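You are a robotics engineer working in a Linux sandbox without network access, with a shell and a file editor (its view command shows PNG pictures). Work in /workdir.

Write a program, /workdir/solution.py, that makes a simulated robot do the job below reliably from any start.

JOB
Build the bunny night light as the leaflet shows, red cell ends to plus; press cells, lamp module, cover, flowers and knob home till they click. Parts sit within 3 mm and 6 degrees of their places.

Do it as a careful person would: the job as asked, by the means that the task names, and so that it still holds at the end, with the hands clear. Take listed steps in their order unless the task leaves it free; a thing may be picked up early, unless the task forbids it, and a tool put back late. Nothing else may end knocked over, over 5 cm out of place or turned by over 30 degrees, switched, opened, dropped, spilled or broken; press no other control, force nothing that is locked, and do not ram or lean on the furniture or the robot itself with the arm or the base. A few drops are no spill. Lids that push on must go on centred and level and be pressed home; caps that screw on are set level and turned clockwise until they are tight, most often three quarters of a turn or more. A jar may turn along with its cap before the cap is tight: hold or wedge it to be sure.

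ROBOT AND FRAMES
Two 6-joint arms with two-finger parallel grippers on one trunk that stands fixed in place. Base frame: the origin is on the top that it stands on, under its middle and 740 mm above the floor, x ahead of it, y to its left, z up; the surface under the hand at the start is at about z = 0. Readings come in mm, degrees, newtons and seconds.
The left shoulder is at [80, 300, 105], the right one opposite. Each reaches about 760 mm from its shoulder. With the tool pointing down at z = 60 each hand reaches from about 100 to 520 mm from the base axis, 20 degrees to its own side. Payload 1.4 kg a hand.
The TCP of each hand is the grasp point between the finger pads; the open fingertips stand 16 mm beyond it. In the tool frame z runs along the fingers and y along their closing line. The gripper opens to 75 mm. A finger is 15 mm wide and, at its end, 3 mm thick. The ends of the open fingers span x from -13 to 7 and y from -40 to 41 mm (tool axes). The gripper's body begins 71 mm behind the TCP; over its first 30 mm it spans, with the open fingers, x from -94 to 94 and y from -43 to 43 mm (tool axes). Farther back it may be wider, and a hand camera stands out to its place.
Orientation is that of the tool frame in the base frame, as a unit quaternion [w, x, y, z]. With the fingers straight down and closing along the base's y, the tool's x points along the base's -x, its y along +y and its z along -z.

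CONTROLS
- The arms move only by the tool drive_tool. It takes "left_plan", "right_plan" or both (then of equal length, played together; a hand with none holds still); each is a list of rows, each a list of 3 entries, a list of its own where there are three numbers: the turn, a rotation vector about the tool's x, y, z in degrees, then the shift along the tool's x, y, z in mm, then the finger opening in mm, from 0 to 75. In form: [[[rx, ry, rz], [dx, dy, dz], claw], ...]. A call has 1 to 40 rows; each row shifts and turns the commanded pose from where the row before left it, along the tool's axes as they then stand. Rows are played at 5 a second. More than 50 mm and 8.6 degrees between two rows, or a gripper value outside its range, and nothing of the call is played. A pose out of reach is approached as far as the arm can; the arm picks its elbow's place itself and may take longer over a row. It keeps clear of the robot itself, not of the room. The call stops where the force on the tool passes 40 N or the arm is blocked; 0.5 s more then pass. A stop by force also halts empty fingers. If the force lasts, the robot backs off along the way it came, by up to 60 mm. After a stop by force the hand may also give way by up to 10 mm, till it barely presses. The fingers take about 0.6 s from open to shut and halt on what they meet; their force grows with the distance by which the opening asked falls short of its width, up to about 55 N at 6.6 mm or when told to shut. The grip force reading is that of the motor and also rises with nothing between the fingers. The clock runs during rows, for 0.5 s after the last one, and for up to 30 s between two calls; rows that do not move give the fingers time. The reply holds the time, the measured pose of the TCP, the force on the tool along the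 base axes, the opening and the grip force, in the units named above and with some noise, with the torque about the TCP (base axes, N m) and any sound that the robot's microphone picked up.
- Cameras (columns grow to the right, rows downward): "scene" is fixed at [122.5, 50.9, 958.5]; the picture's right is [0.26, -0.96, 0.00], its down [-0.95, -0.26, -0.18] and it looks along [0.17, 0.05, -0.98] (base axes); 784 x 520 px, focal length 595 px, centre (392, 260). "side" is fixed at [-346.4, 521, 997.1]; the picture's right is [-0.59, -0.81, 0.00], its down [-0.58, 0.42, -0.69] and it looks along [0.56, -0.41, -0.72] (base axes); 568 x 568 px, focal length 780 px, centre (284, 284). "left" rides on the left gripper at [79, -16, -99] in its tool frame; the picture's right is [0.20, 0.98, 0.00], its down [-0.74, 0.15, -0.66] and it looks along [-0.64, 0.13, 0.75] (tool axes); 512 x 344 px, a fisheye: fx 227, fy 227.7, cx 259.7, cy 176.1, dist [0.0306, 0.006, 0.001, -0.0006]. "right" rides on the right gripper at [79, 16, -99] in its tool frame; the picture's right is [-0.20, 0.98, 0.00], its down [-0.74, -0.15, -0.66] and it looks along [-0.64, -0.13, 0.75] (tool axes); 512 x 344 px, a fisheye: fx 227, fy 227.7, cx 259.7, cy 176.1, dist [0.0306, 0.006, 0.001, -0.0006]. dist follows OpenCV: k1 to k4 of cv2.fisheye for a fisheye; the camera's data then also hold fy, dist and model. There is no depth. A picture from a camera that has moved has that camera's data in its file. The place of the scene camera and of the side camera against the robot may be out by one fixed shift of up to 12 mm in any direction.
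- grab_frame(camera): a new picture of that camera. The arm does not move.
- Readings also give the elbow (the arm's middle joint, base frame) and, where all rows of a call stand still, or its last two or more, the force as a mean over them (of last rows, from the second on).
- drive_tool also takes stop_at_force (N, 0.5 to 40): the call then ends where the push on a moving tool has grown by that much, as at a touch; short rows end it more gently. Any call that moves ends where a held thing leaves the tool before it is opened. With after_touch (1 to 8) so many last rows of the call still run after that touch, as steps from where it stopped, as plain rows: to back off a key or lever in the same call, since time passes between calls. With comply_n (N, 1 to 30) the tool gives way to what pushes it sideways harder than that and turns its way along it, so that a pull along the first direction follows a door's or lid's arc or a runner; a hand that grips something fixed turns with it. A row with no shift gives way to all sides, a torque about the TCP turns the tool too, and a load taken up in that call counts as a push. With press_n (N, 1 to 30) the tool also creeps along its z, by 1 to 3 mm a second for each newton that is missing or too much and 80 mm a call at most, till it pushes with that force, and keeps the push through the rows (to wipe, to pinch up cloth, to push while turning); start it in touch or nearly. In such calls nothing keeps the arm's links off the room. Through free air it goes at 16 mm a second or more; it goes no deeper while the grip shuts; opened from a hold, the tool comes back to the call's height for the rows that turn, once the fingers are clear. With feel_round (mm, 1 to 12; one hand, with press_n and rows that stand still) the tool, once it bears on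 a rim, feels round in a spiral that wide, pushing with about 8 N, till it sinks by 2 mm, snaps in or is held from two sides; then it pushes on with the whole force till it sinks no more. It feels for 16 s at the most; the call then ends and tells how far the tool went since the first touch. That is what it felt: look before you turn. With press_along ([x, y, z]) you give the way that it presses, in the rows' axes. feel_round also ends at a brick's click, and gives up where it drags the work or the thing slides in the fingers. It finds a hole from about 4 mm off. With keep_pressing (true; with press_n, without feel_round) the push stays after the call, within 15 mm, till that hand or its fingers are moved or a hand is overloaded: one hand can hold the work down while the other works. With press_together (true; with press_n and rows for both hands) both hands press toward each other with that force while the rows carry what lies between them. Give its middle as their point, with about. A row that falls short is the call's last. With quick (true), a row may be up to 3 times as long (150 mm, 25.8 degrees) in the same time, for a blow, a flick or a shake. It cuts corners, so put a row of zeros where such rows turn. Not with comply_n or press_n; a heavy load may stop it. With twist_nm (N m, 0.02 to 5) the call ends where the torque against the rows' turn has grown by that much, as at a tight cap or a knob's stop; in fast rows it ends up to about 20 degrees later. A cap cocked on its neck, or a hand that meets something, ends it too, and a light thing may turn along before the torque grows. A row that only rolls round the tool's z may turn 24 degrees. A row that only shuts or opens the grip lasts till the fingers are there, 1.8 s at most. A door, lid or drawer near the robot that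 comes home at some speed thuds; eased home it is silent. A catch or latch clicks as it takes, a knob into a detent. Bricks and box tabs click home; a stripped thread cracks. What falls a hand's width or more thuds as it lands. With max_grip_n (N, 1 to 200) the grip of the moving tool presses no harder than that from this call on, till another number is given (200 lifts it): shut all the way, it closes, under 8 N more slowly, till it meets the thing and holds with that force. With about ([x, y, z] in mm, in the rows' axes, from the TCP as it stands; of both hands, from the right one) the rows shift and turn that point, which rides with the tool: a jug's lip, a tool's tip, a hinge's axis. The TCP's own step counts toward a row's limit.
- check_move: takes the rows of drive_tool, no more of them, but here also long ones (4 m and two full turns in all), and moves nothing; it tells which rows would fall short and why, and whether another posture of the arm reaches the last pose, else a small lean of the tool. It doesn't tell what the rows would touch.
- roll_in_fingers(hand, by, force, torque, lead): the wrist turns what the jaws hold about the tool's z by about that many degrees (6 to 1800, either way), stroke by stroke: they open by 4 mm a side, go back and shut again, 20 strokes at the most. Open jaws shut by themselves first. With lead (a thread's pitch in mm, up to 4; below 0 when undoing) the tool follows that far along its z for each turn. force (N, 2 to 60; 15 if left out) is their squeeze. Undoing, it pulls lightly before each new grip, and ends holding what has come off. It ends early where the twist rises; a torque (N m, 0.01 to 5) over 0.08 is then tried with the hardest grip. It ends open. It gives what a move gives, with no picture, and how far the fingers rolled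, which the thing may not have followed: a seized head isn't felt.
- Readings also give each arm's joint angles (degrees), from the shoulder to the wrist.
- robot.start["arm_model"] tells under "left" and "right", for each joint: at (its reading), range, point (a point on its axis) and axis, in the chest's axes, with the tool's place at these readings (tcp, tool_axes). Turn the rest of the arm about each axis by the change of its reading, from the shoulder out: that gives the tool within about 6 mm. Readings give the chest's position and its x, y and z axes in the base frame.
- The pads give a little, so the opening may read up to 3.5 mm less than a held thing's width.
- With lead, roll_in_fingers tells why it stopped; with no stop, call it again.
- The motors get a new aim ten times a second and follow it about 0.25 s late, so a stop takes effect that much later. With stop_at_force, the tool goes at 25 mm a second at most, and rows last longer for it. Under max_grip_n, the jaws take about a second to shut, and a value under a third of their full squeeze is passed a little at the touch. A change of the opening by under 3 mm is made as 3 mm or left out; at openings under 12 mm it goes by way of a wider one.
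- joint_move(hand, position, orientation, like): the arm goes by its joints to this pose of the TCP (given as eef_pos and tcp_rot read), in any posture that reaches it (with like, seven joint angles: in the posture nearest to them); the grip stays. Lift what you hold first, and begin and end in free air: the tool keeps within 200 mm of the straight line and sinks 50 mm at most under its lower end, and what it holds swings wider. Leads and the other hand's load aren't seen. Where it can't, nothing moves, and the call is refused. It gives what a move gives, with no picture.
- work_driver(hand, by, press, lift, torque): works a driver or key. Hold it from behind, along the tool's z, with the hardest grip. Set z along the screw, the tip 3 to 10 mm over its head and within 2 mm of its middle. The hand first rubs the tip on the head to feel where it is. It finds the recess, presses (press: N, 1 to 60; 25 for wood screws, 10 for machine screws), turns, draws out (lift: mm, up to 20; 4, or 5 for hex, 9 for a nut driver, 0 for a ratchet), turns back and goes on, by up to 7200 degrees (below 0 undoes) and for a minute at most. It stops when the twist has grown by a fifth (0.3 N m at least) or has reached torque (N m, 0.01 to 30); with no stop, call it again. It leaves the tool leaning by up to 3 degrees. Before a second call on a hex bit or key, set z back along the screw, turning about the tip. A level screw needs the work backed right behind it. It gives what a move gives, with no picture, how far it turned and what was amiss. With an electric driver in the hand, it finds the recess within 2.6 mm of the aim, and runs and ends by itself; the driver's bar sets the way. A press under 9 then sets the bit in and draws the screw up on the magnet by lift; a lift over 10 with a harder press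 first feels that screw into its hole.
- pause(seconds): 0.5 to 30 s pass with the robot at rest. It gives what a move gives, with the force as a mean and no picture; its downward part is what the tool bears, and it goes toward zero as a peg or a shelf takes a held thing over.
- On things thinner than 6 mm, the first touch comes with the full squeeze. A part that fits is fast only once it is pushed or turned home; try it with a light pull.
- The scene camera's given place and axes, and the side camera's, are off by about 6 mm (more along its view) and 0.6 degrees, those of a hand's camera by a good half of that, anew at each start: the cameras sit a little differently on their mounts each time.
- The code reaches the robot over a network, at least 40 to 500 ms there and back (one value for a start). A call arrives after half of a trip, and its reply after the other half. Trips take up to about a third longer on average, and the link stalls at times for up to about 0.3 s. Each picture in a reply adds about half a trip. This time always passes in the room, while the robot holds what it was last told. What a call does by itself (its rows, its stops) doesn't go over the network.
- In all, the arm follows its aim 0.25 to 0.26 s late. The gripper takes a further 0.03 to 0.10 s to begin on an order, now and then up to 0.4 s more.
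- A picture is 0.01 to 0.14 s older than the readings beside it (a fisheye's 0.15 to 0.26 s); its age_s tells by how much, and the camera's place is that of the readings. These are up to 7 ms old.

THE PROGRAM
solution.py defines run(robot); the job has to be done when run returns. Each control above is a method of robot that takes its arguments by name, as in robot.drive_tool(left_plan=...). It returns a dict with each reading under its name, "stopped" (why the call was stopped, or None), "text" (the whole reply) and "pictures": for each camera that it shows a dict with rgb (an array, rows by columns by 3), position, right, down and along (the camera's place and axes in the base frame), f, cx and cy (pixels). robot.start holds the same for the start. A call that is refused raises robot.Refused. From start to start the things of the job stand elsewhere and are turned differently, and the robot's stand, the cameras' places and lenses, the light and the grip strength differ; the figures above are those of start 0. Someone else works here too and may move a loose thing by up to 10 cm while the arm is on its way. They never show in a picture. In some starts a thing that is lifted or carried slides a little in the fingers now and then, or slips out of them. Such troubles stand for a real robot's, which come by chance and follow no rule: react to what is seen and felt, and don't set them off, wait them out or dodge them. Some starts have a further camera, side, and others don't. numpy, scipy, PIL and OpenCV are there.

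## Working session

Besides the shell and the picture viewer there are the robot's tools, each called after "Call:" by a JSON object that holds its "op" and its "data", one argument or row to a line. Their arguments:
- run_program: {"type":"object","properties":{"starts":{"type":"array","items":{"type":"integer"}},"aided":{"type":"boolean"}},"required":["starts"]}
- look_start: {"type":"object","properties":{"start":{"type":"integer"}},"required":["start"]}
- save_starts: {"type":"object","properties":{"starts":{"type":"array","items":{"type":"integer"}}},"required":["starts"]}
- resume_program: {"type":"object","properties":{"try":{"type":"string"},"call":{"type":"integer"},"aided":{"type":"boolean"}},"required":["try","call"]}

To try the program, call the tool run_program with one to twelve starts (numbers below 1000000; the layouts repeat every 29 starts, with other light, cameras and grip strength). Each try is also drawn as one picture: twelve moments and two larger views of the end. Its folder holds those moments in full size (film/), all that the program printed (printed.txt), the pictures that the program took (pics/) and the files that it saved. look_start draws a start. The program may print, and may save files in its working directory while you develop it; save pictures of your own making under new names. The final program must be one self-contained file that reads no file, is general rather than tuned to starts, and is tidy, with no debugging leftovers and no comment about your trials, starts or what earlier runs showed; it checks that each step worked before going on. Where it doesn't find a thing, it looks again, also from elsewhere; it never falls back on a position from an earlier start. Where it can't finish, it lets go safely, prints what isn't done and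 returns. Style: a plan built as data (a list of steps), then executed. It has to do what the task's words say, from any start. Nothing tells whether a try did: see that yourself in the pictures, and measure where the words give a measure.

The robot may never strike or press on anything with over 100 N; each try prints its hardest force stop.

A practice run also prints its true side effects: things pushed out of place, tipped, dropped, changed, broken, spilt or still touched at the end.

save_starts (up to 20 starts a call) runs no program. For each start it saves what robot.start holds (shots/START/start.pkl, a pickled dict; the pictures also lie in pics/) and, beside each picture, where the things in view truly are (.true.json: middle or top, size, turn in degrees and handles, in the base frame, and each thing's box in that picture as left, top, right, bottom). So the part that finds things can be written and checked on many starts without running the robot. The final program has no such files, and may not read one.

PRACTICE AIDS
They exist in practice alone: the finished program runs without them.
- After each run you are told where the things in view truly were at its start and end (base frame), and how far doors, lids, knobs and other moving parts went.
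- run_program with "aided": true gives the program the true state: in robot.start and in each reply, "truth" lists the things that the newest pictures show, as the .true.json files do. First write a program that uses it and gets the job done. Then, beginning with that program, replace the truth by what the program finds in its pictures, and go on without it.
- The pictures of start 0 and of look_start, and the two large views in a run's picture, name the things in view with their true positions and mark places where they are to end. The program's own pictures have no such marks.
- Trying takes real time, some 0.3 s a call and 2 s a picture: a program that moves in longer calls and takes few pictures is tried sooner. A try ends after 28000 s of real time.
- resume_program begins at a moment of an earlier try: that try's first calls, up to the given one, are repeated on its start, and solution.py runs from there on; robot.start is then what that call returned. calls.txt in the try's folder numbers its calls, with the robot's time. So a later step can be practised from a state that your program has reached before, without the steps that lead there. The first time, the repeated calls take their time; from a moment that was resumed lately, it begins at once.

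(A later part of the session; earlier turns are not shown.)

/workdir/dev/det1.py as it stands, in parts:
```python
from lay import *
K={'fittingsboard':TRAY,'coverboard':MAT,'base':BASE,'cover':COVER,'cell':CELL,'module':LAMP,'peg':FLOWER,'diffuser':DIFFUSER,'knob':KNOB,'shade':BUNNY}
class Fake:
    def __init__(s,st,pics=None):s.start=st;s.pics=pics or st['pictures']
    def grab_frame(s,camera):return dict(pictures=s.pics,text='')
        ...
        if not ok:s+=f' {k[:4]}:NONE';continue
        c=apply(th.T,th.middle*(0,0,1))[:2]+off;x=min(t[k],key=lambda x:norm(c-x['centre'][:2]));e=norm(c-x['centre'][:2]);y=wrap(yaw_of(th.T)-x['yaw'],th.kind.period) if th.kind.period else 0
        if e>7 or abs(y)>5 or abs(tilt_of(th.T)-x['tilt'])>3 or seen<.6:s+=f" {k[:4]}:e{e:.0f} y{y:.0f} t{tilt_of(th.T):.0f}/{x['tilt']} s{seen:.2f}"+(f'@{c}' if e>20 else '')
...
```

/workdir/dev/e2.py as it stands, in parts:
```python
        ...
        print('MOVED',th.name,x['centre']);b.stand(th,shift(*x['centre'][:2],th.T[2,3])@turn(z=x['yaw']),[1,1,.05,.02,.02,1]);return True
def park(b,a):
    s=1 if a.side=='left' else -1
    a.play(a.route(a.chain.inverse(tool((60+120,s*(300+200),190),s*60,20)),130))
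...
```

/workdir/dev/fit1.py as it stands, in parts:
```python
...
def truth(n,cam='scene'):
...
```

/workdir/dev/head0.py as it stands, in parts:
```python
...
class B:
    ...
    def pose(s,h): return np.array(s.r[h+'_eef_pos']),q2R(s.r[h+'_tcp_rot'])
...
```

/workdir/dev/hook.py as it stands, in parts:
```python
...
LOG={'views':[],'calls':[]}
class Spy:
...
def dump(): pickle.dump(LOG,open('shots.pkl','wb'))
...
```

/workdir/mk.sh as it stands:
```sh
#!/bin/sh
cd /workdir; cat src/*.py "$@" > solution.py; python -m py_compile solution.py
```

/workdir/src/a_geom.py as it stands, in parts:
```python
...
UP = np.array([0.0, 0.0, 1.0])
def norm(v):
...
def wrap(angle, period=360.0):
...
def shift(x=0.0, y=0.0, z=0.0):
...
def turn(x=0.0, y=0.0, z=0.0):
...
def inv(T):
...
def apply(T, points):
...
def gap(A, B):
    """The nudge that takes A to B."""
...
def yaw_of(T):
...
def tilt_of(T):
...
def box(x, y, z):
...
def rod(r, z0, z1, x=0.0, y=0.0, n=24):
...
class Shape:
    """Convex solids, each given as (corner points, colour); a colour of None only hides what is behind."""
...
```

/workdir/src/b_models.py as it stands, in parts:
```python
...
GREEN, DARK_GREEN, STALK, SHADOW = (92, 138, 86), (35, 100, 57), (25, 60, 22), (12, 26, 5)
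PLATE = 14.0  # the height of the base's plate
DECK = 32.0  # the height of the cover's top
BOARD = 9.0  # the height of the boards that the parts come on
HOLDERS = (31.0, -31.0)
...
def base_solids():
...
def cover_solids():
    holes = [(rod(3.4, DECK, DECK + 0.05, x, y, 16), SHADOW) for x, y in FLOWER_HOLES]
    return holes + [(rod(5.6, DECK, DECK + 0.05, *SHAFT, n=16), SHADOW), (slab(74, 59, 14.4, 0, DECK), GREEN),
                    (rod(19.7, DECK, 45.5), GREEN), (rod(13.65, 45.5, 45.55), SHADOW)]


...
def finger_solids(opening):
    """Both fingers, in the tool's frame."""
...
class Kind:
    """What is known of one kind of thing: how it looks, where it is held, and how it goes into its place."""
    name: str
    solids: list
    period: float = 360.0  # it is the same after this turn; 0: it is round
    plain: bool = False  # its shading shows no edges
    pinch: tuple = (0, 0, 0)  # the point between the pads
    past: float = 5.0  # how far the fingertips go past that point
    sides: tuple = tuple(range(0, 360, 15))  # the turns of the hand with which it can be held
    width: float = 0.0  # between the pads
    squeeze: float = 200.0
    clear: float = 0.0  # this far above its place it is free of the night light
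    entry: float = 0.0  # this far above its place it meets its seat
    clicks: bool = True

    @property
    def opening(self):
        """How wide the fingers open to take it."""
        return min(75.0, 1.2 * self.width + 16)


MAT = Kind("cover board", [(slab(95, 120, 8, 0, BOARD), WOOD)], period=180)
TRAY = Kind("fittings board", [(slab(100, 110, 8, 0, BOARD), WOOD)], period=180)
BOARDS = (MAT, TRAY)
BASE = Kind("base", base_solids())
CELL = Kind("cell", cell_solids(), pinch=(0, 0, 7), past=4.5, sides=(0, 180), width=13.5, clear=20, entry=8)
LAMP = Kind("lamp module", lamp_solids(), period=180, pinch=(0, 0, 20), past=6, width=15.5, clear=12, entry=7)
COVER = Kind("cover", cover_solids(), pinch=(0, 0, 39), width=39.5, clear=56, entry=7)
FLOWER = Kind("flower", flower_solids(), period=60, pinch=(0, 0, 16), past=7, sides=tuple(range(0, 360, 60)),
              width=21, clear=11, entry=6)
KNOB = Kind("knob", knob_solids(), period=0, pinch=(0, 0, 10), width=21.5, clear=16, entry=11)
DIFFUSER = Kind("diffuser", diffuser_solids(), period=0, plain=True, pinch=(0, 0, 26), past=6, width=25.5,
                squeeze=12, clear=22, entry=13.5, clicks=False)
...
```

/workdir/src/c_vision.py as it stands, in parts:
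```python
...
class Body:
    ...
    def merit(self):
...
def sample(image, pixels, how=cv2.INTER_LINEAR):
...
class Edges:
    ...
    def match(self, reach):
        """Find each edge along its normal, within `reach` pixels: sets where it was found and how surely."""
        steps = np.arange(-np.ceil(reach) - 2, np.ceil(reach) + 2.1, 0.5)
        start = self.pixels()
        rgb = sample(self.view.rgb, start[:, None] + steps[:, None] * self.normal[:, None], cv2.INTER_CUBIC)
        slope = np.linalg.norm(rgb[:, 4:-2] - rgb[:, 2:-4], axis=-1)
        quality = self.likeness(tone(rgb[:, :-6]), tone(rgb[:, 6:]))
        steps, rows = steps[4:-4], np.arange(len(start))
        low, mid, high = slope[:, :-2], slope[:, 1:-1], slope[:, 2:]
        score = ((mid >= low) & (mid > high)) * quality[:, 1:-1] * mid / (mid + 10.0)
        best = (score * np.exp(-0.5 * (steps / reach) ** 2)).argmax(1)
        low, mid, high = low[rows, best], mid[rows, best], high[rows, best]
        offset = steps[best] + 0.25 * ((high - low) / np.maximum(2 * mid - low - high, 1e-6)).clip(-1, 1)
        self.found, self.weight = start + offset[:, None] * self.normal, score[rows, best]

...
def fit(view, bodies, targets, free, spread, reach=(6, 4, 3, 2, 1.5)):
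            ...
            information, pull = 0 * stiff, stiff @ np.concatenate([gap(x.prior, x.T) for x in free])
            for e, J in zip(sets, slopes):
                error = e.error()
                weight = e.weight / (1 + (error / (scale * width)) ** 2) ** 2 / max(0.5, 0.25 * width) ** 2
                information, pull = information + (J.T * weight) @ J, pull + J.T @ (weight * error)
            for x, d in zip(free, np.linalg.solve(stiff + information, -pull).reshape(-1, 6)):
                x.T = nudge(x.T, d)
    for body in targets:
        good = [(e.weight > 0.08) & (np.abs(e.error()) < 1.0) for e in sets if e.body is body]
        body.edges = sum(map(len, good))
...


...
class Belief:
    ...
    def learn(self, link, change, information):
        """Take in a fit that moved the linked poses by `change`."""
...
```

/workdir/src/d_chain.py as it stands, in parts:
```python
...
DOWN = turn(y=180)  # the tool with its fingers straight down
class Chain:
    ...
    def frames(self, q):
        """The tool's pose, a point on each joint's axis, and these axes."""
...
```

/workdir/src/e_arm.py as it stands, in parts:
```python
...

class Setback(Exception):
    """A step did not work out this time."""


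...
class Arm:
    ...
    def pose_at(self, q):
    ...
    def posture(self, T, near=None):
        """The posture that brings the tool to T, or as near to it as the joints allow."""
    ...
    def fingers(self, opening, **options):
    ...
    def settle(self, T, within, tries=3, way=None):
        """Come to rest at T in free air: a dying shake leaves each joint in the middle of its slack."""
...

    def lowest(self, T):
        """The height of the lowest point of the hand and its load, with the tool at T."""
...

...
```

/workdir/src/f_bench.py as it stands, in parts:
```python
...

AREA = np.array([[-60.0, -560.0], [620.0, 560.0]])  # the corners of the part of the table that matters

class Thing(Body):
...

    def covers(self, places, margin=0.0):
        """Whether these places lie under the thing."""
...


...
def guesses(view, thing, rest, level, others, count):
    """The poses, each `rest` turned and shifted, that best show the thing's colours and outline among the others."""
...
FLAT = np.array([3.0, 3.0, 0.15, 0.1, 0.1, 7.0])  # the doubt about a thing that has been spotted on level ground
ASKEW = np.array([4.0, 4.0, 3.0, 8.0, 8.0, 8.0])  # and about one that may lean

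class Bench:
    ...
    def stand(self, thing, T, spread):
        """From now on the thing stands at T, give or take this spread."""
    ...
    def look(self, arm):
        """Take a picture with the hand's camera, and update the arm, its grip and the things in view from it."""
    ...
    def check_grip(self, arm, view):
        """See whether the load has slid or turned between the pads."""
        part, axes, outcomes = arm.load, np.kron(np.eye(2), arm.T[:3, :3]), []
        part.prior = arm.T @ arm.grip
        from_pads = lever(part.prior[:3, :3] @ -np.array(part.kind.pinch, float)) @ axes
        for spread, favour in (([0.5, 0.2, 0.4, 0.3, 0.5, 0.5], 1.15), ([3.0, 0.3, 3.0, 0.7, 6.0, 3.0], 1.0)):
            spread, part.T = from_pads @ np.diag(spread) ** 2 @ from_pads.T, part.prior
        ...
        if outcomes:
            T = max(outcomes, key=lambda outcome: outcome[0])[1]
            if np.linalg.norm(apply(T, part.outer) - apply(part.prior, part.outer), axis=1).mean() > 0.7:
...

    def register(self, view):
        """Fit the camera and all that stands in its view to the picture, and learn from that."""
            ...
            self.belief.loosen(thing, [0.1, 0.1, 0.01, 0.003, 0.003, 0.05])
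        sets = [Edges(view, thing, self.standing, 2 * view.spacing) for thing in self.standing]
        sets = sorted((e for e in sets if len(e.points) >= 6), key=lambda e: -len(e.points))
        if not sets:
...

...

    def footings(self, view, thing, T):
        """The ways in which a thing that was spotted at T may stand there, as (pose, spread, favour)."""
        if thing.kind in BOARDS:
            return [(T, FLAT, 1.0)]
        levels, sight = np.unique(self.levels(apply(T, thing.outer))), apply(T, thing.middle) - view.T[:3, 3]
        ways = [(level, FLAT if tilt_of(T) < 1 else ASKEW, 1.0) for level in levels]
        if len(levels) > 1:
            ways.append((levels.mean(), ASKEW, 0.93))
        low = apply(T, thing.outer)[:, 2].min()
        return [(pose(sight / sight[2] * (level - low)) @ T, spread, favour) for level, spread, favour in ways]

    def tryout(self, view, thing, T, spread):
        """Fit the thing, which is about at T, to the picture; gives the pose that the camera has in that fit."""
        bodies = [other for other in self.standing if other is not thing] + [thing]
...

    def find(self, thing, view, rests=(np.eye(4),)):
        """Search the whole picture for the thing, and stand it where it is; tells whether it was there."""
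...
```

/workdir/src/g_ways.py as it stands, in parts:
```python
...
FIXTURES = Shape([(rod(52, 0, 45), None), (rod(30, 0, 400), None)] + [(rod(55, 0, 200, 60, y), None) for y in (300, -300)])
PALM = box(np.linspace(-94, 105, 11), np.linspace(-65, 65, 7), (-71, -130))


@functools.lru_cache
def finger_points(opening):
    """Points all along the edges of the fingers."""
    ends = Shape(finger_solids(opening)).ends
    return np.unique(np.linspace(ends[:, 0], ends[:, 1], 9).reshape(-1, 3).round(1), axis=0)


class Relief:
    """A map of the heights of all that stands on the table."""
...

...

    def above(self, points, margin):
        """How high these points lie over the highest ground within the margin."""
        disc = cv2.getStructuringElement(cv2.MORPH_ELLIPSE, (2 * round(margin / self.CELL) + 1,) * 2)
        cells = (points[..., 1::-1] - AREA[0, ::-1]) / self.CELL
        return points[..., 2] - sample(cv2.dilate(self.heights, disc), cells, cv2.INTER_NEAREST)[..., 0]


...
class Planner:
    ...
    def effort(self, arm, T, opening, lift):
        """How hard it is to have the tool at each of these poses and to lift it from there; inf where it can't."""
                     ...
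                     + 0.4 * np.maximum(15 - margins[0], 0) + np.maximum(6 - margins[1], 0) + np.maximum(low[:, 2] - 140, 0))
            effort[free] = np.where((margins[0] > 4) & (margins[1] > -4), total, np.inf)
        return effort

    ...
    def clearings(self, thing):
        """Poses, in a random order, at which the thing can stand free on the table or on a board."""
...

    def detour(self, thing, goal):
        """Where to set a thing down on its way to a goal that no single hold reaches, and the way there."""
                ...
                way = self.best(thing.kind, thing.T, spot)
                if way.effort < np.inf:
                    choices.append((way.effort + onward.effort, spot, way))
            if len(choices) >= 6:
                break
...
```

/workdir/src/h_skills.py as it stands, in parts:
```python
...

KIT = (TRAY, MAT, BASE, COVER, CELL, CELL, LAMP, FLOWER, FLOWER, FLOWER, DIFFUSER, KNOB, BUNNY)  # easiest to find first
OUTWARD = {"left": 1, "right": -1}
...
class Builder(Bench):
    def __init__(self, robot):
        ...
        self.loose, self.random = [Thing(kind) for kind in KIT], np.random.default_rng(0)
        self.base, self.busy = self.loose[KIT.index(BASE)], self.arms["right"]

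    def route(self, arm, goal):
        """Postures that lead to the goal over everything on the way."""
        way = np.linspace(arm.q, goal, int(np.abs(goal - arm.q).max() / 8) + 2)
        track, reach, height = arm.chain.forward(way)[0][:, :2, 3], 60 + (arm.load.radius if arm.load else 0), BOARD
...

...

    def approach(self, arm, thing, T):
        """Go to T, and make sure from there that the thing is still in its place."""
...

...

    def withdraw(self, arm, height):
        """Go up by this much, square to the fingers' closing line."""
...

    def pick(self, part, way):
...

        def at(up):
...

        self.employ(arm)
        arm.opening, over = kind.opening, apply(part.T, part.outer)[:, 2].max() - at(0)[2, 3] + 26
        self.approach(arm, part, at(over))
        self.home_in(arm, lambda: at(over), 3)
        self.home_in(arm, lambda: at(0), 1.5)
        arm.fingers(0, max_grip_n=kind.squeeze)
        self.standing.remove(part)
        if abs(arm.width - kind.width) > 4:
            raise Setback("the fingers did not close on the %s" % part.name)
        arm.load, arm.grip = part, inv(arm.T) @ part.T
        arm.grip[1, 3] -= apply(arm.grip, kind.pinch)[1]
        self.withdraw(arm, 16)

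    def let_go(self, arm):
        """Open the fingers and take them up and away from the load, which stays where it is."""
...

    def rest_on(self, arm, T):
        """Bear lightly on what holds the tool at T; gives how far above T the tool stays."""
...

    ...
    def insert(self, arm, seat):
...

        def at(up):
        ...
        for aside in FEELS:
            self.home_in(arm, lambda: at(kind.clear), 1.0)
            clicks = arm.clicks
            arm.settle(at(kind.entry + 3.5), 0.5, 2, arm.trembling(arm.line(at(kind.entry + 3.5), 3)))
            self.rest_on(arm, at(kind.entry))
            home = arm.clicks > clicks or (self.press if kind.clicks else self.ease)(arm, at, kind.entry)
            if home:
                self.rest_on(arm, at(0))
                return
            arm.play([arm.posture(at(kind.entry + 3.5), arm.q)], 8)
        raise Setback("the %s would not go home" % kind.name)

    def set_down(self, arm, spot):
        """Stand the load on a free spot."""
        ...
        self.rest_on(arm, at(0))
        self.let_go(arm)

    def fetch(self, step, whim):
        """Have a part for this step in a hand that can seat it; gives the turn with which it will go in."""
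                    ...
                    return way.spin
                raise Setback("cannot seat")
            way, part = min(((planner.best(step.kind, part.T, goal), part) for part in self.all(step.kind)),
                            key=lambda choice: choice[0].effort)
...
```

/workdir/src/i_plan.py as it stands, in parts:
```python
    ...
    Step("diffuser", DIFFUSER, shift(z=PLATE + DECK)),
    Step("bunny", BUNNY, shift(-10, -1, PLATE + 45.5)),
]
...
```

View /workdir/dev/v.png

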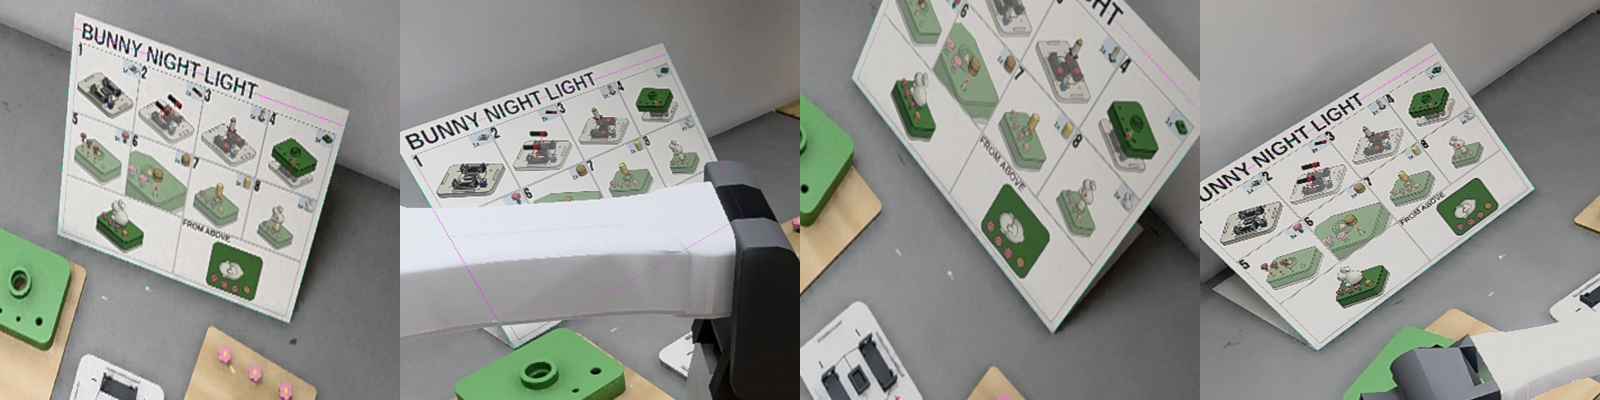

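```bash
cd /workdir && cat > dev/ed.py <<'E'
def sub(p,*pairs):
    p='/workdir/'+(p if '/' in p else 'src/'+p+'.py');s=open(p).read()
    for a,b in zip(pairs[::2],pairs[1::2]):
        if isinstance(a,tuple):
            i=s.index(a[0]);j=s.index(a[1],i+1) if a[1] else len(s);s=s[:i]+b+s[j:]
        else:
            assert s.count(a)==1,(p,s.count(a),a);s=s.replace(a,b)
    open(p,'w').write(s)
E
cd dev && python - <<'E'
from ed import sub
sub('b_models',
'''    plain: bool = False  # its shading shows no edges
''','''    plain: bool = False  # its shading shows no edges
    enough: float = 0.45  # it is there if this share of its edges is seen
''',
'BOARDS = (MAT, TRAY)\nBASE = Kind("base", base_solids())','''BOARDS = (MAT, TRAY)
LEAFLET = Kind("leaflet", [(apply(shift(y=-76) @ turn(x=60), box((-211, 211), (0, 306), (0, 1))), (190, 190, 190))], plain=True)
BASE = Kind("base", base_solids(), enough=0.55)''',
'cover_solids(), pinch','cover_solids(), enough=0.55, pinch',
'period=0, pinch=(0, 0, 10)','period=0, enough=0.38, pinch=(0, 0, 10)',
'period=0, plain=True, pinch','period=0, plain=True, enough=0.38, pinch')
sub('c_vision',
('    @property\n    def sighted','    @property\n    def merit'),'',
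'''        rgb = sample(self.view.rgb, start[:, None] + steps[:, None] * self.normal[:, None], cv2.INTER_CUBIC)
''','''        across, along = start[:, None] + steps[:, None] * self.normal[:, None], self.normal[:, None, ::-1] * (1, -1)
        rgb = np.mean([sample(self.view.rgb, across + k * self.view.spacing / 3 * along, cv2.INTER_CUBIC) for k in (-1, 0, 1)], 0)
''',
'e.weight > 0.08','e.weight > 0.05')
sub('e_arm',('    def lowest',None),'''    def outer(self):
        """Points all round the hand and its load, in the tool's frame."""
        points = [PALM, finger_points(75.0)]
        return np.vstack(points + [apply(self.grip, self.load.shape.points)] if self.load else points)
''',
'''class Setback(Exception):''','''PALM = box(np.linspace(-94, 105, 11), np.linspace(-65, 65, 7), (-71, -130))


@functools.lru_cache
def finger_points(opening):
    """Points all along the edges of the fingers."""
    ends = Shape(finger_solids(opening)).ends
    return np.unique(np.linspace(ends[:, 0], ends[:, 1], 9).reshape(-1, 3).round(1), axis=0)


class Setback(Exception):''')
sub('f_bench','[620.0, 560.0]','[720.0, 560.0]',
'''    def covers(self''','''    @property
    def sighted(self):
        return self.edges >= 12 and self.seen > self.kind.enough

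    @property
    def top(self):
        return apply(self.T, self.outer)[:, 2].max()

    def off(self, T):
        """How far, on average, the thing's outer points are from where they would be at the pose T."""
        if not self.kind.period:
            T = T @ turn(z=yaw_of(inv(T) @ self.T))
        return float(np.linalg.norm(apply(T, self.outer) - apply(self.T, self.outer), axis=1).mean())

    def covers(self''',
'''        part, axes, outcomes''','''        part, axes, outcomes''',
'''([3.0, 0.3, 3.0, 0.7, 6.0, 3.0], 1.0)''','''([2.0, 0.3, 4.0, 0.5, 3.0, 1.5], 1.0)''',
'0.5, 0.5], 1.15)','0.5, 0.5], 1.25)',
('''            T = max(outcomes''','''    def register'''),'''            part.T = max(outcomes, key=lambda outcome: outcome[0])[1]
            if part.off(part.prior) > 1.0:
                arm.grip = inv(arm.T) @ part.T

''',
'for thing in self.standing]\n        sets = sorted','for thing in self.standing if thing.kind is not LEAFLET]\n        sets = sorted',
('    def footings','    def tryout'),'''    def footings(self, view, thing, T):
        """The ways in which a thing that was spotted at T may stand there, as (pose, spread, favour)."""
        if thing.kind in BOARDS + (LEAFLET,):
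            return [(T, FLAT if thing.kind in BOARDS else VAGUE, 1.0)]
        foot = apply(T, thing.outer)
        low, sight = foot[:, 2].min(), apply(T, thing.middle) - view.T[:3, 3]
        levels, flat = np.unique(self.levels(foot)), pose(T[:3, 3] - UP * (T[2, 3] - low)) @ turn(z=yaw_of(T))
        ways = [(level, flat, FLAT, 1.0) if tilt_of(T) < 35 else (level, T, ASKEW, 1.0) for level in levels]
        if len(levels) > 1:
            ways.append((levels.mean() if tilt_of(T) < 1 else levels[0], T, ASKEW, 0.93))
        return [(pose(sight / sight[2] * (level - low)) @ T, spread, favour) for level, T, spread, favour in ways]

''',
'ASKEW = np','VAGUE = np.array([40.0, 40.0, 0.15, 0.1, 0.1, 4.0])  # about a tall one\nASKEW = np',
('    def find(self',None),'''    def choose(self, thing, view, starts, least=0.0):
        """Stand the thing where it fits best, from one of these (pose, spread, favour), if that beats the least merit."""
        before, best = (thing.T, thing.seen, thing.edges), None
        for start, spread, favour in starts:
            camera = self.tryout(view, thing, start, spread)
            if thing.sighted and thing.seen > 0.5 and thing.merit * favour > least:
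                least, best = thing.merit * favour, (start, spread, thing.T, camera)
        thing.T, thing.seen, thing.edges = before
        if best:
            start, spread, T, view.T = best
            self.stand(thing, start, spread * (8, 8, 1, 1, 1, 2))
            thing.prior, thing.T = start, T
            if thing.kind is not LEAFLET:
                self.learn(view, [thing])
            view.T = view.prior
        return best is not None

    def find(self, thing, view, rests=(np.eye(4),)):
        """Search the whole picture for the thing, and stand it where it is; tells whether it was there."""
        others = [other for other in self.standing if other is not thing]
        level = 0 if thing.kind in BOARDS + (LEAFLET,) else BOARD / 2
        spotted = sorted((g for rest in rests for g in guesses(view, thing, rest, level, others, 4)), key=lambda g: -g[1])
        starts = [[], []]
        for T, score in spotted[:5]:
            if score > 0.02:
                ways = self.footings(view, thing, T)
                starts[int(score < 0.6 * spotted[0][1])] += [(T, spread, favour * score ** 0.3) for T, spread, favour in ways]
        return any(self.choose(thing, view, some) for some in starts)
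''')
sub('g_ways',('PALM = box','class Relief'),'\n\n',
'''        disc = cv2.getStructuringElement(cv2.MORPH_ELLIPSE, (2 * round(margin / self.CELL) + 1,) * 2)
''','''        square = np.ones((2 * round(margin / self.CELL) + 1,) * 2, np.uint8)
''','self.heights, disc)','self.heights, square)',
'''            effort[free] = np.where((margins[0] > 4) & (margins[1] > -4), total, np.inf)''',
'''            joints = arm.chain.frames(np.nan_to_num(low))[1]
            links = np.linspace(joints[:, 2:-1], joints[:, 3:], 6)
            clear = self.relief.above(links, 35).min((0, 2)) > 50
            effort[free] = np.where((margins[0] > 4) & (margins[1] > -4) & clear, total, np.inf)''')
sub('h_skills','KIT = (TRAY, MAT, BASE','KIT = (TRAY, MAT, LEAFLET, BASE',
('        way = np.linspace(arm.q, goal','    def park'),'''        way = np.linspace(arm.q, goal, int(np.abs(goal - arm.q).max() / 7) + 2)
        poses = arm.pose_at(way)
        points = apply(poses, arm.outer())
        room = Relief(self.standing).above(points, 40).min(-1)
        if any(thing not in self.standing and thing is not arm.load for thing in self.loose):
            room = np.minimum(room, points[..., 2].min(-1) - 85)
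        height = (poses[:, 2, 3] + 15 - room).max()
        lifts = height - poses[:, 2, 3]
        return [arm.posture(shift(z=lift) @ T, q) if lift > 1 else q for q, T, lift in zip(way, poses, lifts)] + [goal]

''',
('    def approach','    def withdraw'),'''    def watch(self, arm, thing):
        """Look, and make sure that the thing is still about where it was."""
        before, view = thing.T, self.look(arm)
        if thing.edges < 20:
            return
        if thing.seen < 0.8:
            self.choose(thing, view, self.footings(view, thing, thing.T), 1.15 * thing.merit)
        if not thing.sighted:
            self.standing.remove(thing)
            self.find(thing, view)
        if thing not in self.standing or thing.off(before) > 10:
            raise Setback("the %s is not where it was" % thing.name)

    def approach(self, arm, thing, T):
        """Go to T, and look at the thing from there."""
        arm.settle(T, 10, 1, self.route(arm, arm.posture(T)))
        self.watch(arm, thing)

    def home_in(self, arm, thing, where, within):
        """Move and look by turns till the tool is at where(), which follows what is seen of the thing."""
        for _ in range(3):
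            if norm(gap(where(), arm.T)[:3] * (1, 1, 0.5)) < within:
                break
            arm.settle(where(), 0.7 * within)
            self.watch(arm, thing)

''',
'apply(part.T, part.outer)[:, 2].max() - at(0)','part.top - at(0)',
'self.home_in(arm, lambda: at(over), 3)','self.home_in(arm, part, lambda: at(over), 3)',
'self.home_in(arm, lambda: at(0), 1.5)','self.home_in(arm, part, lambda: at(0), 1.5)',
'self.home_in(arm, lambda: at(kind.clear), 1.0)','self.home_in(arm, self.base, lambda: at(kind.clear), 1.0)',
('    def let_go','    def rest_on'),'''    def let_go(self, arm, T):
        """Open the fingers and take them up and away from the load, which should stay at T."""
        part = arm.load
        arm.fingers(min(75.0, arm.width + 9))
        arm.load = None
        self.stand(part, T, FLAT if tilt_of(T) < 1 else ASKEW)
        self.withdraw(arm, part.top - arm.T[2, 3] + 26)

''',
'''            self.rest_on(arm, at(kind.entry))
            home = arm.clicks > clicks or (self.press if kind.clicks else self.ease)(arm, at, kind.entry)
            if home:
''','''            entered, push = self.rest_on(arm, at(kind.entry)) < 3, self.press if kind.clicks else self.ease
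            if arm.clicks > clicks or (entered and push(arm, at, kind.entry)):
''',
'        self.let_go(arm)\n\n    def fetch','        self.let_go(arm, spot)\n\n    def fetch',
'''                raise Setback("cannot seat")
''','''                self.set_down(arm, planner.lay_by(arm))
                continue
''',
'''                if way.effort < np.inf:
                    return way.spin
                self.set''','''                if way.effort < np.inf and not self.regrip:
                    return way.spin
                self.set''',
'''        raise Setback("the %s would not go home" % kind.name)''','''        self.regrip = kind not in (LAMP, FLOWER)
        raise Setback("the %s would not go home" % kind.name)''',
'''        arm.load, arm.grip = part, inv(arm.T) @ part.T
''','''        arm.load, arm.grip, self.regrip = part, inv(arm.T) @ part.T, False
''',
'''self.arms["right"]

''','''self.arms["right"]
        self.regrip = False  # the load has to be taken anew

''',
('''        self.let_go(arm)
        self.look(arm)''','''        self.standing.remove(part)
        self.loose'''),'''        self.let_go(arm, self.base.T @ seat)
        if not step.kind.clicks:
            self.watch(arm, part)
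            if part.off(self.base.T @ seat) > 2.5:
                raise Setback("the %s does not sit in its place" % part.name)
''')
sub('g_ways','''    def detour(''','''    def lay_by(self, arm):
        """A spot on which the arm can stand its load."""
        for spot in self.clearings(arm.load):
            way = self.ways(arm, arm.load.kind, None, spot, inv(arm.grip)[None], 0)
            if way.effort < np.inf:
                return spot @ way.spin
        raise Setback("there is no room to set the %s down" % arm.load.name)

    def detour(''')
sub('i_plan','shift(-10, -1, PLATE + 45.5)','shift(z=PLATE + NECK)')
sub('b_models','BOARD = 9.0','NECK = 45.5  # and of its neck\nBOARD = 9.0','(rod(19.7, DECK, 45.5), GREEN), (rod(13.65, 45.5, 45.55), SHADOW)','(rod(19.7, DECK, NECK), GREEN), (rod(13.65, NECK, NECK + 0.05), SHADOW)')
sub('dev/det1.py',"'coverboard':MAT,","'coverboard':MAT,'leaflet':LEAFLET,","c=apply(th.T,th.middle*(0,0,1))[:2]+off","c=apply(th.T,CEN.get(th.name,th.middle*(0,0,1)))[:2]+off","class Fake:","CEN={'bunny':(-9.85,-.35,38.5),'leaflet':(0,20,133)}\nclass Fake:")
E
cat e5.py; export OMP_NUM_THREADS=1 OPENBLAS_NUM_THREADS=1; python det1.py 5 8 11 13 17 > o1 2>&1 & python det1.py 21 22 23 24 26 > o2 2>&1; wait; cat o1 o2
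```

```text
def run(robot):
    rb=Spy(robot);b=Bench(rb)
    for h,a in b.arms.items():
        s=1 if h=='left' else -1
        q=a.posture(tool((180,s*500,190),s*60,20));a.play([a.raised(x,110) for x in np.linspace(a.q,q,6)]+[q,q]);print(h,a.T[:3,3],a.q)
    LOG['pics']={c:rb.grab_frame(camera=c)['pictures'][c] for c in b.cameras};LOG['q']={h:a.q for h,a in b.arms.items()};LOG['start']=robot.start;LOG['truth']=rb.truth
    dump()
 5 leaf:e9 y0 t0/0 s0.00 (14s)
 8 leaf:e2 y0 t0/0 s0.00 diff:e2 y0 t0/0 s0.58 (17s)
11 leaf:e11 y1 t0/0 s0.00 (15s)
13 leaf:e8 y0 t0/0 s0.00 diff:e3 y0 t0/0 s0.59 shad:e8 y-24 t0/97 s0.63 (13s)
17 leaf:e5 y-0 t0/0 s0.00 peg:e1 y-11 t0/0 s0.77 diff:e1 y0 t0/0 s0.53 (14s)
21 leaf:e66 y-0 t0/0 s0.00@[613.08 317.55] diff:e4 y0 t0/0 s0.57 shad:e7 y4 t0/16 s0.61 (13s)
22 leaf:e11 y1 t0/0 s0.00 (17s)
23 leaf:e9 y1 t0/0 s0.00 (14s)
24 leaf:e11 y-0 t0/0 s0.00 peg:e1 y6 t0/0 s0.93 peg:e1 y7 t0/0 s0.95 peg:e1 y9 t0/0 s0.87 diff:e3 y0 t0/0 s0.56 (13s)
26 leaf:e9 y1 t0/0 s0.00 (15s)
```

```bash
cd /workdir/dev && cat > hook2.py <<'E'
import traceback
TN={'base':'night light base','cell':'battery cell','lamp module':'lamp module','cover':'green lamp cover','flower':'pink flower peg','knob':'wooden dimmer knob','diffuser':'yellow diffuser','bunny':'hollow bunny shade','cover board':'night light cover board','fittings board':'night light fittings board','leaflet':'night light leaflet'}
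CEN={'base':(0,0,29),'cell':(0,0,7),'lamp module':(0,0,16),'cover':(0,0,23),'flower':(0,0,7),'knob':(0,0,8.5),'diffuser':(0,0,17.5),'bunny':(-9.85,-.35,38.5),'cover board':(0,0,4.5),'fittings board':(0,0,6),'leaflet':(0,20,133)}
LF=open('log.txt','w');SP=[None]
def log(*a):print(f'{SP[0].n:3d} {SP[0].t:6.1f}',*a,file=LF,flush=True)
_print=print
def print(*a,**k):
    if 'file' in k:return _print(*a,**k)
    log('>>',*a)
    if not str(a[0]).startswith('  !!'):_print(f'[{SP[0].n}]',*a)
def trux(name,p):
    c=SP[0].truth.get(TN[name]);return min(c,key=lambda t:norm(np.array(t['centre'])-p)) if c else None
def est(th,T=None):
    T=th.T if T is None else T;p=apply(T,CEN[th.name]);x=trux(th.name,p)
    return f'{th.name} {p} y{yaw_of(T):.0f} t{tilt_of(T):.0f}'+(f" TRUE {np.int_(x['centre'])} y{x['yaw']:.0f} t{x['tilt']}" if x else '')
def helderr(b,arm):
    T=arm.T@arm.grip;p=apply(T,CEN[arm.load.name]);x=trux(arm.load.name,p)
    if not x:return ''
    d=[(np.array(trux(t.name,c)['centre'])-c,1/(norm(c-p)+30)**2) for t in b.standing if t.kind in(BASE,MAT,TRAY) for c in [apply(t.T,CEN[t.name])]];d=[(a,w) for a,w in d if norm(a)<12]
    e=x['centre']-p-sum(a*w for a,w in d)/(sum(w for a,w in d)+1e-12);per=arm.load.kind.period
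    return f" ERR {e@arm.T[:3,:3]} y{wrap(x['yaw']-yaw_of(T),per) if per else 0:.0f} t{tilt_of(T):.0f}/{x['tilt']}"
def wrapm(cls,name,after=None,before=None):
    f=getattr(cls,name)
    def g(s,*a,**k):
        c=before(s,*a) if before else None
        r=f(s,*a,**k)
        if after:after(s,r,c,*a)
        return r
    setattr(cls,name,g)
def snap(b,v,arm=None):
    pic=dict(b.robot.pic);pic['rgb']=cv2.imencode('.jpg',pic['rgb'][...,:3],[cv2.IMWRITE_JPEG_QUALITY,98,cv2.IMWRITE_JPEG_SAMPLING_FACTOR,cv2.IMWRITE_JPEG_SAMPLING_FACTOR_444])[1]
    LOG['views'].append(dict(n=b.robot.n,cam=b.robot.cam,pic=pic,T=v.T,things=[(t.name,t.T,t.seen,t.edges,t.solids if t.kind is BASE else None) for t in b.standing],truth=getattr(b.robot,'now',None),
       arms={h:dict(T=a.T,q=a.q,width=a.width,mount=a.mount,load=a.load and a.load.name,grip=a.grip) for h,a in b.arms.items()}))
def seenl(b):return ' '.join(f"{'mat' if t.kind is MAT else t.name[:4]}{t.seen*100:.0f}" for t in b.standing if t.edges>=12)
def a_look(b,v,c,arm):
    snap(b,v,arm);g=f' GRIP {gap(c[1],arm.grip)}' if arm.load and c[1] is not arm.grip else ''
    log(f"  look#{len(LOG['views'])-1} {arm.side[0]} j",gap(c[0],arm.T)[:3],seenl(b),(f'| held {arm.load.seen:.2f}/{arm.load.edges}'+helderr(b,arm) if arm.load else '')+g)
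wrapm(Bench,'look',a_look,lambda b,arm:(arm.T,arm.grip))
wrapm(Bench,'overview',lambda b,v,c,cam:(snap(b,v),log(f"  {cam}#{len(LOG['views'])-1}",seenl(b))))
wrapm(Bench,'find',lambda b,r,c,th,*a:r or log('  find',th.name+' NONE'))
wrapm(Bench,'choose',lambda b,r,c,th,*a:r and log('  find',est(th)+f' seen {th.seen:.2f}'))
wrapm(Builder,'pick',lambda b,r,c,part,way:log('  picked w',way.arm.width,'grip err',gap(inv(way.hold),way.arm.grip)),
      lambda b,part,way:log('PICK',way.arm.side,f'effort {way.effort:.0f} tool {(part.T@way.hold)[:3,2]}',est(part)))
wrapm(Builder,'insert',None,lambda b,arm,seat,*a:(setattr(b,'seat_',seat),log('INSERT',est(b.base))))
def rel(b,arm):
    if not hasattr(b,'seat_') or not arm.load:return ''
    P=arm.T@arm.grip;g=gap(b.base.T@b.seat_,P);return f"off {g[:3]} ang {g[3:]} F {b.robot.last[arm.side+'_force']} w {arm.width}"
wrapm(Builder,'rest_on',lambda b,r,c,arm,*a:log(f'  rest {r:.1f}',rel(b,arm)))
wrapm(Builder,'press',lambda b,r,c,arm,*a:log('  press',r,rel(b,arm)))
wrapm(Builder,'set_down',None,lambda b,arm,spot:log('SET DOWN',spot[:3,3],tilt_of(spot)))
def a_fit(b,r,c,step,whim):
    th=Thing(step.kind);log('DONE',est(th,b.base.T@b.seat_),'|',est(b.base))
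wrapm(Builder,'fit_part',a_fit)
_run=run
def run(robot):
    SP[0]=Spy(robot)
    try:_run(SP[0])
    except Exception:_print('CRASH',''.join([l for l in traceback.format_exc().splitlines(True) if '~~' not in l and '^^' not in l][-7:]))
    finally:log('cpu',time.process_time());dump()
E
python - <<'E'
from ed import sub
sub('i_plan','ATTEMPTS = 8','ATTEMPTS = 4')
sub('h_skills','FEELS = ((0, 0), (0, 0), (1.2, 0), (-1.2, 0), (0, 1.2), (0, -1.2))','FEELS = ((0, 0), (0, 0))')
E
cd .. && ./mk.sh dev/hook.py dev/hook2.py
```

```text
(no output)
```

Call:
{"op": "run_program", "data": {
  "starts": [3,1],
  "aided": true
}}

```text
start 3: the program ran to its end; ended at 496 s after 196 calls; force stops 0; side effects: none; picture: runs/016_start3/film.png
truly, at the start (base frame, mm): night light base middle [284.0, -41.0, 29.0], turned -95.0 degrees; yellow diffuser middle [306.0, -297.0, 27.0], turned -96.0 degrees; hollow bunny shade middle [277.0, 241.0, 47.0], turned 63.0 degrees; battery cell middle [241.0, -186.0, 16.0], turned -98.0 degrees; battery cell middle [286.0, -193.0, 16.0], turned -98.0 degrees; lamp module middle [242.0, -282.0, 25.0], turned -98.0 degrees; green lamp cover middle [400.0, 151.0, 32.0], turned -100.0 degrees; wooden dimmer knob middle [332.0, -235.0, 18.0], turned -98.0 degrees; pink flower peg middle [393.0, -203.0, 16.0], turned -98.0 degrees; pink flower peg middle [386.0, -258.0, 16.0], turned -98.0 degrees; pink flower peg middle [378.0, -312.0, 16.0], turned -98.0 degrees; night light fittings board middle [308.0, -251.0, 6.0], turned -98.0 degrees; night light cover board middle [350.0, 160.0, 5.0], turned -100.0 degrees; night light leaflet middle [601.0, -130.0, 133.0], turned -100.0 degrees
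truly, at the end (base frame, mm): night light base middle [284.0, -41.0, 29.0], turned -95.0 degrees; yellow diffuser middle [306.0, -297.0, 27.0], turned -97.0 degrees; hollow bunny shade middle [277.0, 241.0, 47.0], turned 63.0 degrees; battery cell middle [315.0, -44.0, 25.0], turned -95.0 degrees; battery cell middle [253.0, -38.0, 25.0], turned -95.0 degrees; lamp module middle [284.0, -41.0, 39.0], turned -95.0 degrees; green lamp cover middle [284.0, -41.0, 37.0], turned -95.0 degrees; wooden dimmer knob middle [246.0, -85.0, 56.0], turned -141.0 degrees; pink flower peg middle [243.0, -17.0, 53.0], turned -36.0 degrees; pink flower peg middle [240.0, -51.0, 53.0], turned -35.0 degrees; pink flower peg middle [253.0, 14.0, 53.0], turned -155.0 degrees; night light fittings board middle [308.0, -252.0, 6.0], turned -99.0 degrees; night light cover board middle [350.0, 160.0, 5.0], turned -100.0 degrees
[6] first cell: the cell is not where it was
[171] diffuser: the diffuser is not where it was
[179] diffuser: the diffuser is not where it was
[187] diffuser: the diffuser is not where it was
[195] diffuser: the diffuser is not where it was
[196] Not done: diffuser, bunny

start 1: the program ran to its end; ended at 1021 s after 404 calls; force stops 0; side effects: none; picture: runs/016_start1/film.png
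truly, at the start (base frame, mm): night light base middle [300.0, 64.0, 29.0], turned -92.0 degrees; yellow diffuser middle [355.0, -188.0, 27.0], turned -86.0 degrees; hollow bunny shade middle [245.0, 249.0, 47.0], turned 56.0 degrees; battery cell middle [272.0, -90.0, 16.0], turned -88.0 degrees; battery cell middle [317.0, -89.0, 16.0], turned -88.0 degrees; lamp module middle [290.0, -185.0, 25.0], turned -88.0 degrees; green lamp cover middle [395.0, 299.0, 32.0], turned -91.0 degrees; wooden dimmer knob middle [370.0, -122.0, 18.0], turned -88.0 degrees; pink flower peg middle [425.0, -80.0, 16.0], turned -88.0 degrees; pink flower peg middle [426.0, -135.0, 16.0], turned -88.0 degrees; pink flower peg middle [428.0, -190.0, 16.0], turned -88.0 degrees; night light cover board middle [345.0, 300.0, 5.0], turned -91.0 degrees; night light fittings board middle [349.0, -143.0, 6.0], turned -88.0 degrees; night light leaflet middle [621.0, 69.0, 133.0], turned -87.0 degrees
truly, at the end (base frame, mm): night light base middle [283.0, 7.0, 29.0], turned -85.0 degrees; yellow diffuser middle [283.0, 7.0, 64.0], turned 94.0 degrees; hollow bunny shade middle [281.0, 16.0, 98.0], turned -85.0 degrees; battery cell middle [314.0, 10.0, 25.0], turned -85.0 degrees; battery cell middle [252.0, 4.0, 25.0], turned -85.0 degrees; lamp module middle [283.0, 5.0, 39.0], turned 95.0 degrees; green lamp cover middle [283.0, 7.0, 37.0], turned -85.0 degrees; wooden dimmer knob middle [253.0, -44.0, 56.0], turned 65.0 degrees; pink flower peg middle [241.0, -11.0, 53.0], turned 34.0 degrees; pink flower peg middle [238.0, 22.0, 53.0], turned 94.0 degrees; pink flower peg middle [242.0, 55.0, 53.0], turned -25.0 degrees; night light cover board middle [345.0, 300.0, 5.0],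 turned -91.0 degrees; night light fittings board middle [351.0, -163.0, 6.0], turned -85.0 degrees
[96] cover: the base is not where it was
[120] cover: the cover would not go home
[146] cover: the base is not where it was
[166] first flower: the flower is not where it was
[191] second flower: the flower is not where it was
[219] third flower: the flower is not where it was
[241] knob: the knob is not where it was
[245] knob: the knob is not where it was
[278] knob: the knob would not go home
[310] diffuser: the diffuser is not where it was
[375] bunny: the bunny would not go home
[404] The night light is built.
```

```bash
cd /workdir && awk '$1>=76 && $1<=162' runs/016_start1/log.txt | cut -c1-190
```

```text
 76  202.0   look#17 l j [ 0.1 -0.2  0.1] fitt100 mat100 base92 cove98 
 80  210.3   look#18 l j [ 0.  -0.1  0.5] fitt95 mat100 base76 cove97 
 84  218.4   look#19 l j [-0.1 -0.1  0.4] fitt95 mat100 base67 cove97 
 88  226.5   look#20 l j [-0.  -0.2  0.3] fitt95 mat100 base63 cove96 
 90  229.7   picked w 38.2 grip err [ 0.5 -0.2  3.4  0.2  0.3  0. ]
 90  229.7 INSERT base [300.4  63.6  28.9] y-92 t0 TRUE [300  63  29] y-92 t0
 92  233.8   look#21 l j [ 0.6 -0.1  0.1] fitt99 mat100 base89 flow69 flow78 flow85 diff100 knob100 bunn69 | held 0.88/466 ERR [-0.4 -0.4  0.2] y0 t2/2
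 96  243.8   look#22 l j [-0.7  0.6  1. ] fitt41 mat99 base15 flow6 flow6 diff7 knob4 bunn62 | held 0.84/463 ERR [-0.2 -0.2  1.7] y0 t3/3
 96  243.8   find base [282.3   6.   29. ] y-85 t0 TRUE [282   7  29] y-85 t0 seen 0.93
 96  243.8 >> cover: the base is not where it was
 97  248.6 INSERT base [282.3   6.   29. ] y-85 t0 TRUE [282   7  29] y-85 t0
 99  252.2   look#23 l j [-0.8 -0.7  0.8] fitt41 mat100 flow2 flow13 flow7 diff12 knob4 bunn76 base89 | held 0.87/463 ERR [-0.7 -0.8  0.3] y0 t2/2
103  261.9   look#24 l j [ 0.2 -0.5 -0.1] fitt45 mat98 flow7 flow14 diff3 knob6 bunn75 base60 | held 0.90/464 ERR [-0.6 -0.9  0.8] y-0 t0/0
103  261.9   find base [280.8   6.2  34.5] y-85 t6 TRUE [282   7  29] y-85 t0 seen 1.00
105  265.8   look#25 l j [-0.7 -0.   0.2] fitt39 mat100 flow19 flow21 diff3 knob0 bunn78 base63 | held 0.84/463 ERR [ 1.1 -0.9 -4.4] y-0 t5/5
105  265.8   find base [279.3   6.1  37.7] y-85 t10 TRUE [282   7  29] y-85 t0 seen 1.00
108  271.9   look#26 l j [-1.  -0.1 -0.2] fitt34 mat98 flow22 flow19 diff3 bunn74 base96 | held 0.81/463 ERR [ 1.8 -0.9 -8.3] y-0 t10/10
111  283.4   rest 5.3 off [-0.6 -1.2 12.3] ang [-0.9 -0.2 -0. ] F [-0.1, 2.6, 2.4] w 38.2
116  292.9   look#27 l j [-0.9 -0.   0.4] fitt40 mat99 flow13 flow21 diff0 bunn75 base98 | held 0.78/463 ERR [ 1.  -0.5 -9. ] y-0 t11/11
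119  304.4   rest 5.4 off [ 0.4 -1.1 12.4] ang [-0.8 -0.1  0.1] F [0.6, 0.6, 3.3] w 38.2
120  305.5 >> cover: the cover would not go home
121  307.0 SET DOWN [341.7 289.    9. ] 0.0
123  312.5   look#28 l j [ 1.1  0.1 -0.5] fitt74 mat84 flow39 bunn64 base18 | held 0.98/462 ERR [ 1.7 -1.2 -2.7] y-0 t0/1
126  320.9   rest -1.6 off [ 61.  282.4 -16.7] ang [-0.5 11.5 -2.5] F [0.2, 0.6, -0.8] w 38.2
128  323.4 PICK left effort 10 tool [ 0. -0. -1.] cover [341.7 289.   32. ] y-88 t0 TRUE [341 288  32] y-87 t0
130  328.4   look#29 l j [ 0.  -0.   2.1] mat99 bunn57 cove98 
134  337.0   look#30 l j [ 0.2 -0.1  0.6] mat99 bunn58 cove92 
138  345.1   look#31 l j [-0.   0.2  0.2] mat99 bunn57 cove93 
142  353.2   look#32 l j [ 0.  -0.2  0.2] mat100 bunn60 cove93 
144  356.8   picked w 38.2 grip err [ 0.4 -0.2  3.3  0.3  0.2 -0. ]
144  356.8 INSERT base [278.5   6.1  38.9] y-85 t11 TRUE [282   7  29] y-85 t0
146  364.7   look#33 l j [0. 0. 0.] fitt13 flow9 flow8 base26 | held 0.95/405 ERR [-0.1 -1.4 -7.6] y1 t9/10 GRIP [ 4.4 -0.4  4.4  0.1  2.   0. ]
146  364.7   find base [281.8   6.8  29. ] y-85 t0 TRUE [282   7  29] y-85 t0 seen 0.93
146  364.7 >> cover: the base is not where it was
147  367.0 INSERT base [281.8   6.8  29. ] y-85 t0 TRUE [282   7  29] y-85 t0
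149  372.7   look#34 l j [ 0.2 -0.  -0.1] fitt10 flow15 flow2 knob44 base88 | held 0.94/403 ERR [-0.3 -0.3  0.8] y-0 t0/0
153  382.6   look#35 l j [ 0.   0.1 -0. ] fitt20 diff7 base100 | held 0.90/354 ERR [-1.   0.2 -0.1] y-0 t0/0 GRIP [ 0.1 -0.   2.3 -0.2 -0.2 -0.1]
155  385.8   look#36 l j [0. 0. 0.] fitt26 diff0 | held 0.89/355 ERR [-0.4  0.9 -0. ] y1 t0/0
158  397.1   rest -3.8 off [-0.6  0.   3.2] ang [0.3 0.4 0. ] F [0.5, 0.1, -2.4] w 38.0
160  401.6 >>   !! 160 401.6 ['heard: snap']
160  401.6   press True off [-1.2 -0.1 -2.1] ang [ 0.4  0.5 -0.2] F [1.3, -2.5, 20.4] w 38.0
161  404.9   rest 0.1 off [-0.3 -0.   0.1] ang [0.1 0.1 0. ] F [0.2, -1.6, 0.6] w 38.0
```

```bash
cd /workdir && awk '$1>=165 && $1<=180' runs/016_start3/log.txt | cut -c1-170; tail -1 runs/016_start3/log.txt;  tail -1 runs/016_start1/log.txt; ls -la runs/016_start1
```

```text
166  418.5 >>   !! 166 418.5 ['heard: snap']
166  418.5   press True off [ 1.1 -1.6 -1.4] ang [-0.5 -0.3  0.1] F [0.2, 0.0, 21.5] w 20.2
167  421.6   rest 0.2 off [ 0.6 -0.6  0.2] ang [-0.  -0.1  0.2] F [-0.9, 0.5, 3.1] w 20.2
169  424.2 DONE knob [245.3 -85.2  55.7] y-36 t0 TRUE [246 -85  56] y-141 t0 | base [283.9 -40.7  29.2] y-96 t0 TRUE [284 -41  29] y-95 t0
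169  424.2 PICK right effort 0 tool [-0. -0. -1.] diffuser [ 305.4 -297.3   26.5] y-2 t0 TRUE [ 306 -297   27] y-97 t0
171  429.7   look#38 r j [0.3 0.1 0.4] fitt100 base68 diff29 
171  429.7   find diffuser NONE
171  429.7 >> diffuser: the diffuser is not where it was
175  437.2   scene#39 fitt100 mat99 base93 bunn85
175  437.2   find diffuser [ 305.  -297.4   26.5] y0 t0 TRUE [ 306 -297   27] y-97 t0 seen 0.82
175  437.2 PICK right effort 1 tool [ 0. -0. -1.] diffuser [ 305.  -297.4   26.5] y0 t0 TRUE [ 306 -297   27] y-97 t0
177  445.6   look#40 r j [-0.  -0.1  0.4] fitt100 mat100 base71 diff44 
179  449.4   look#41 r j [ 0.3  0.3 -0. ] fitt100 mat100 base71 diff29 
179  449.4   find diffuser NONE
179  449.4 >> diffuser: the diffuser is not where it was
196  495.4 cpu 44.338266313
404 1020.9 cpu 72.405260639
total 10192
drwxr-xr-x  4 agent agent    4096 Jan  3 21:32 .
drwxr-xr-x 35 agent agent    4096 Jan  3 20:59 ..
-rw-r--r--  1 agent agent    9153 Jan  1  1970 calls.txt
drwxr-xr-x  2 agent agent    4096 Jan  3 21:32 film
-rw-r--r--  1 agent agent 1418141 Jan  1  1970 film.png
-rw-r--r--  1 agent agent   21570 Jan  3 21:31 log.txt
drwxr-xr-x  2 agent agent   12288 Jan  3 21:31 pics
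-rw-r--r--  1 agent agent     521 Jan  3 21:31 printed.txt
-rw-r--r--  1 agent agent 8860003 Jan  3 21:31 shots.pkl
-rw-r--r--  1 agent agent   81250 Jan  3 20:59 solution.py
```

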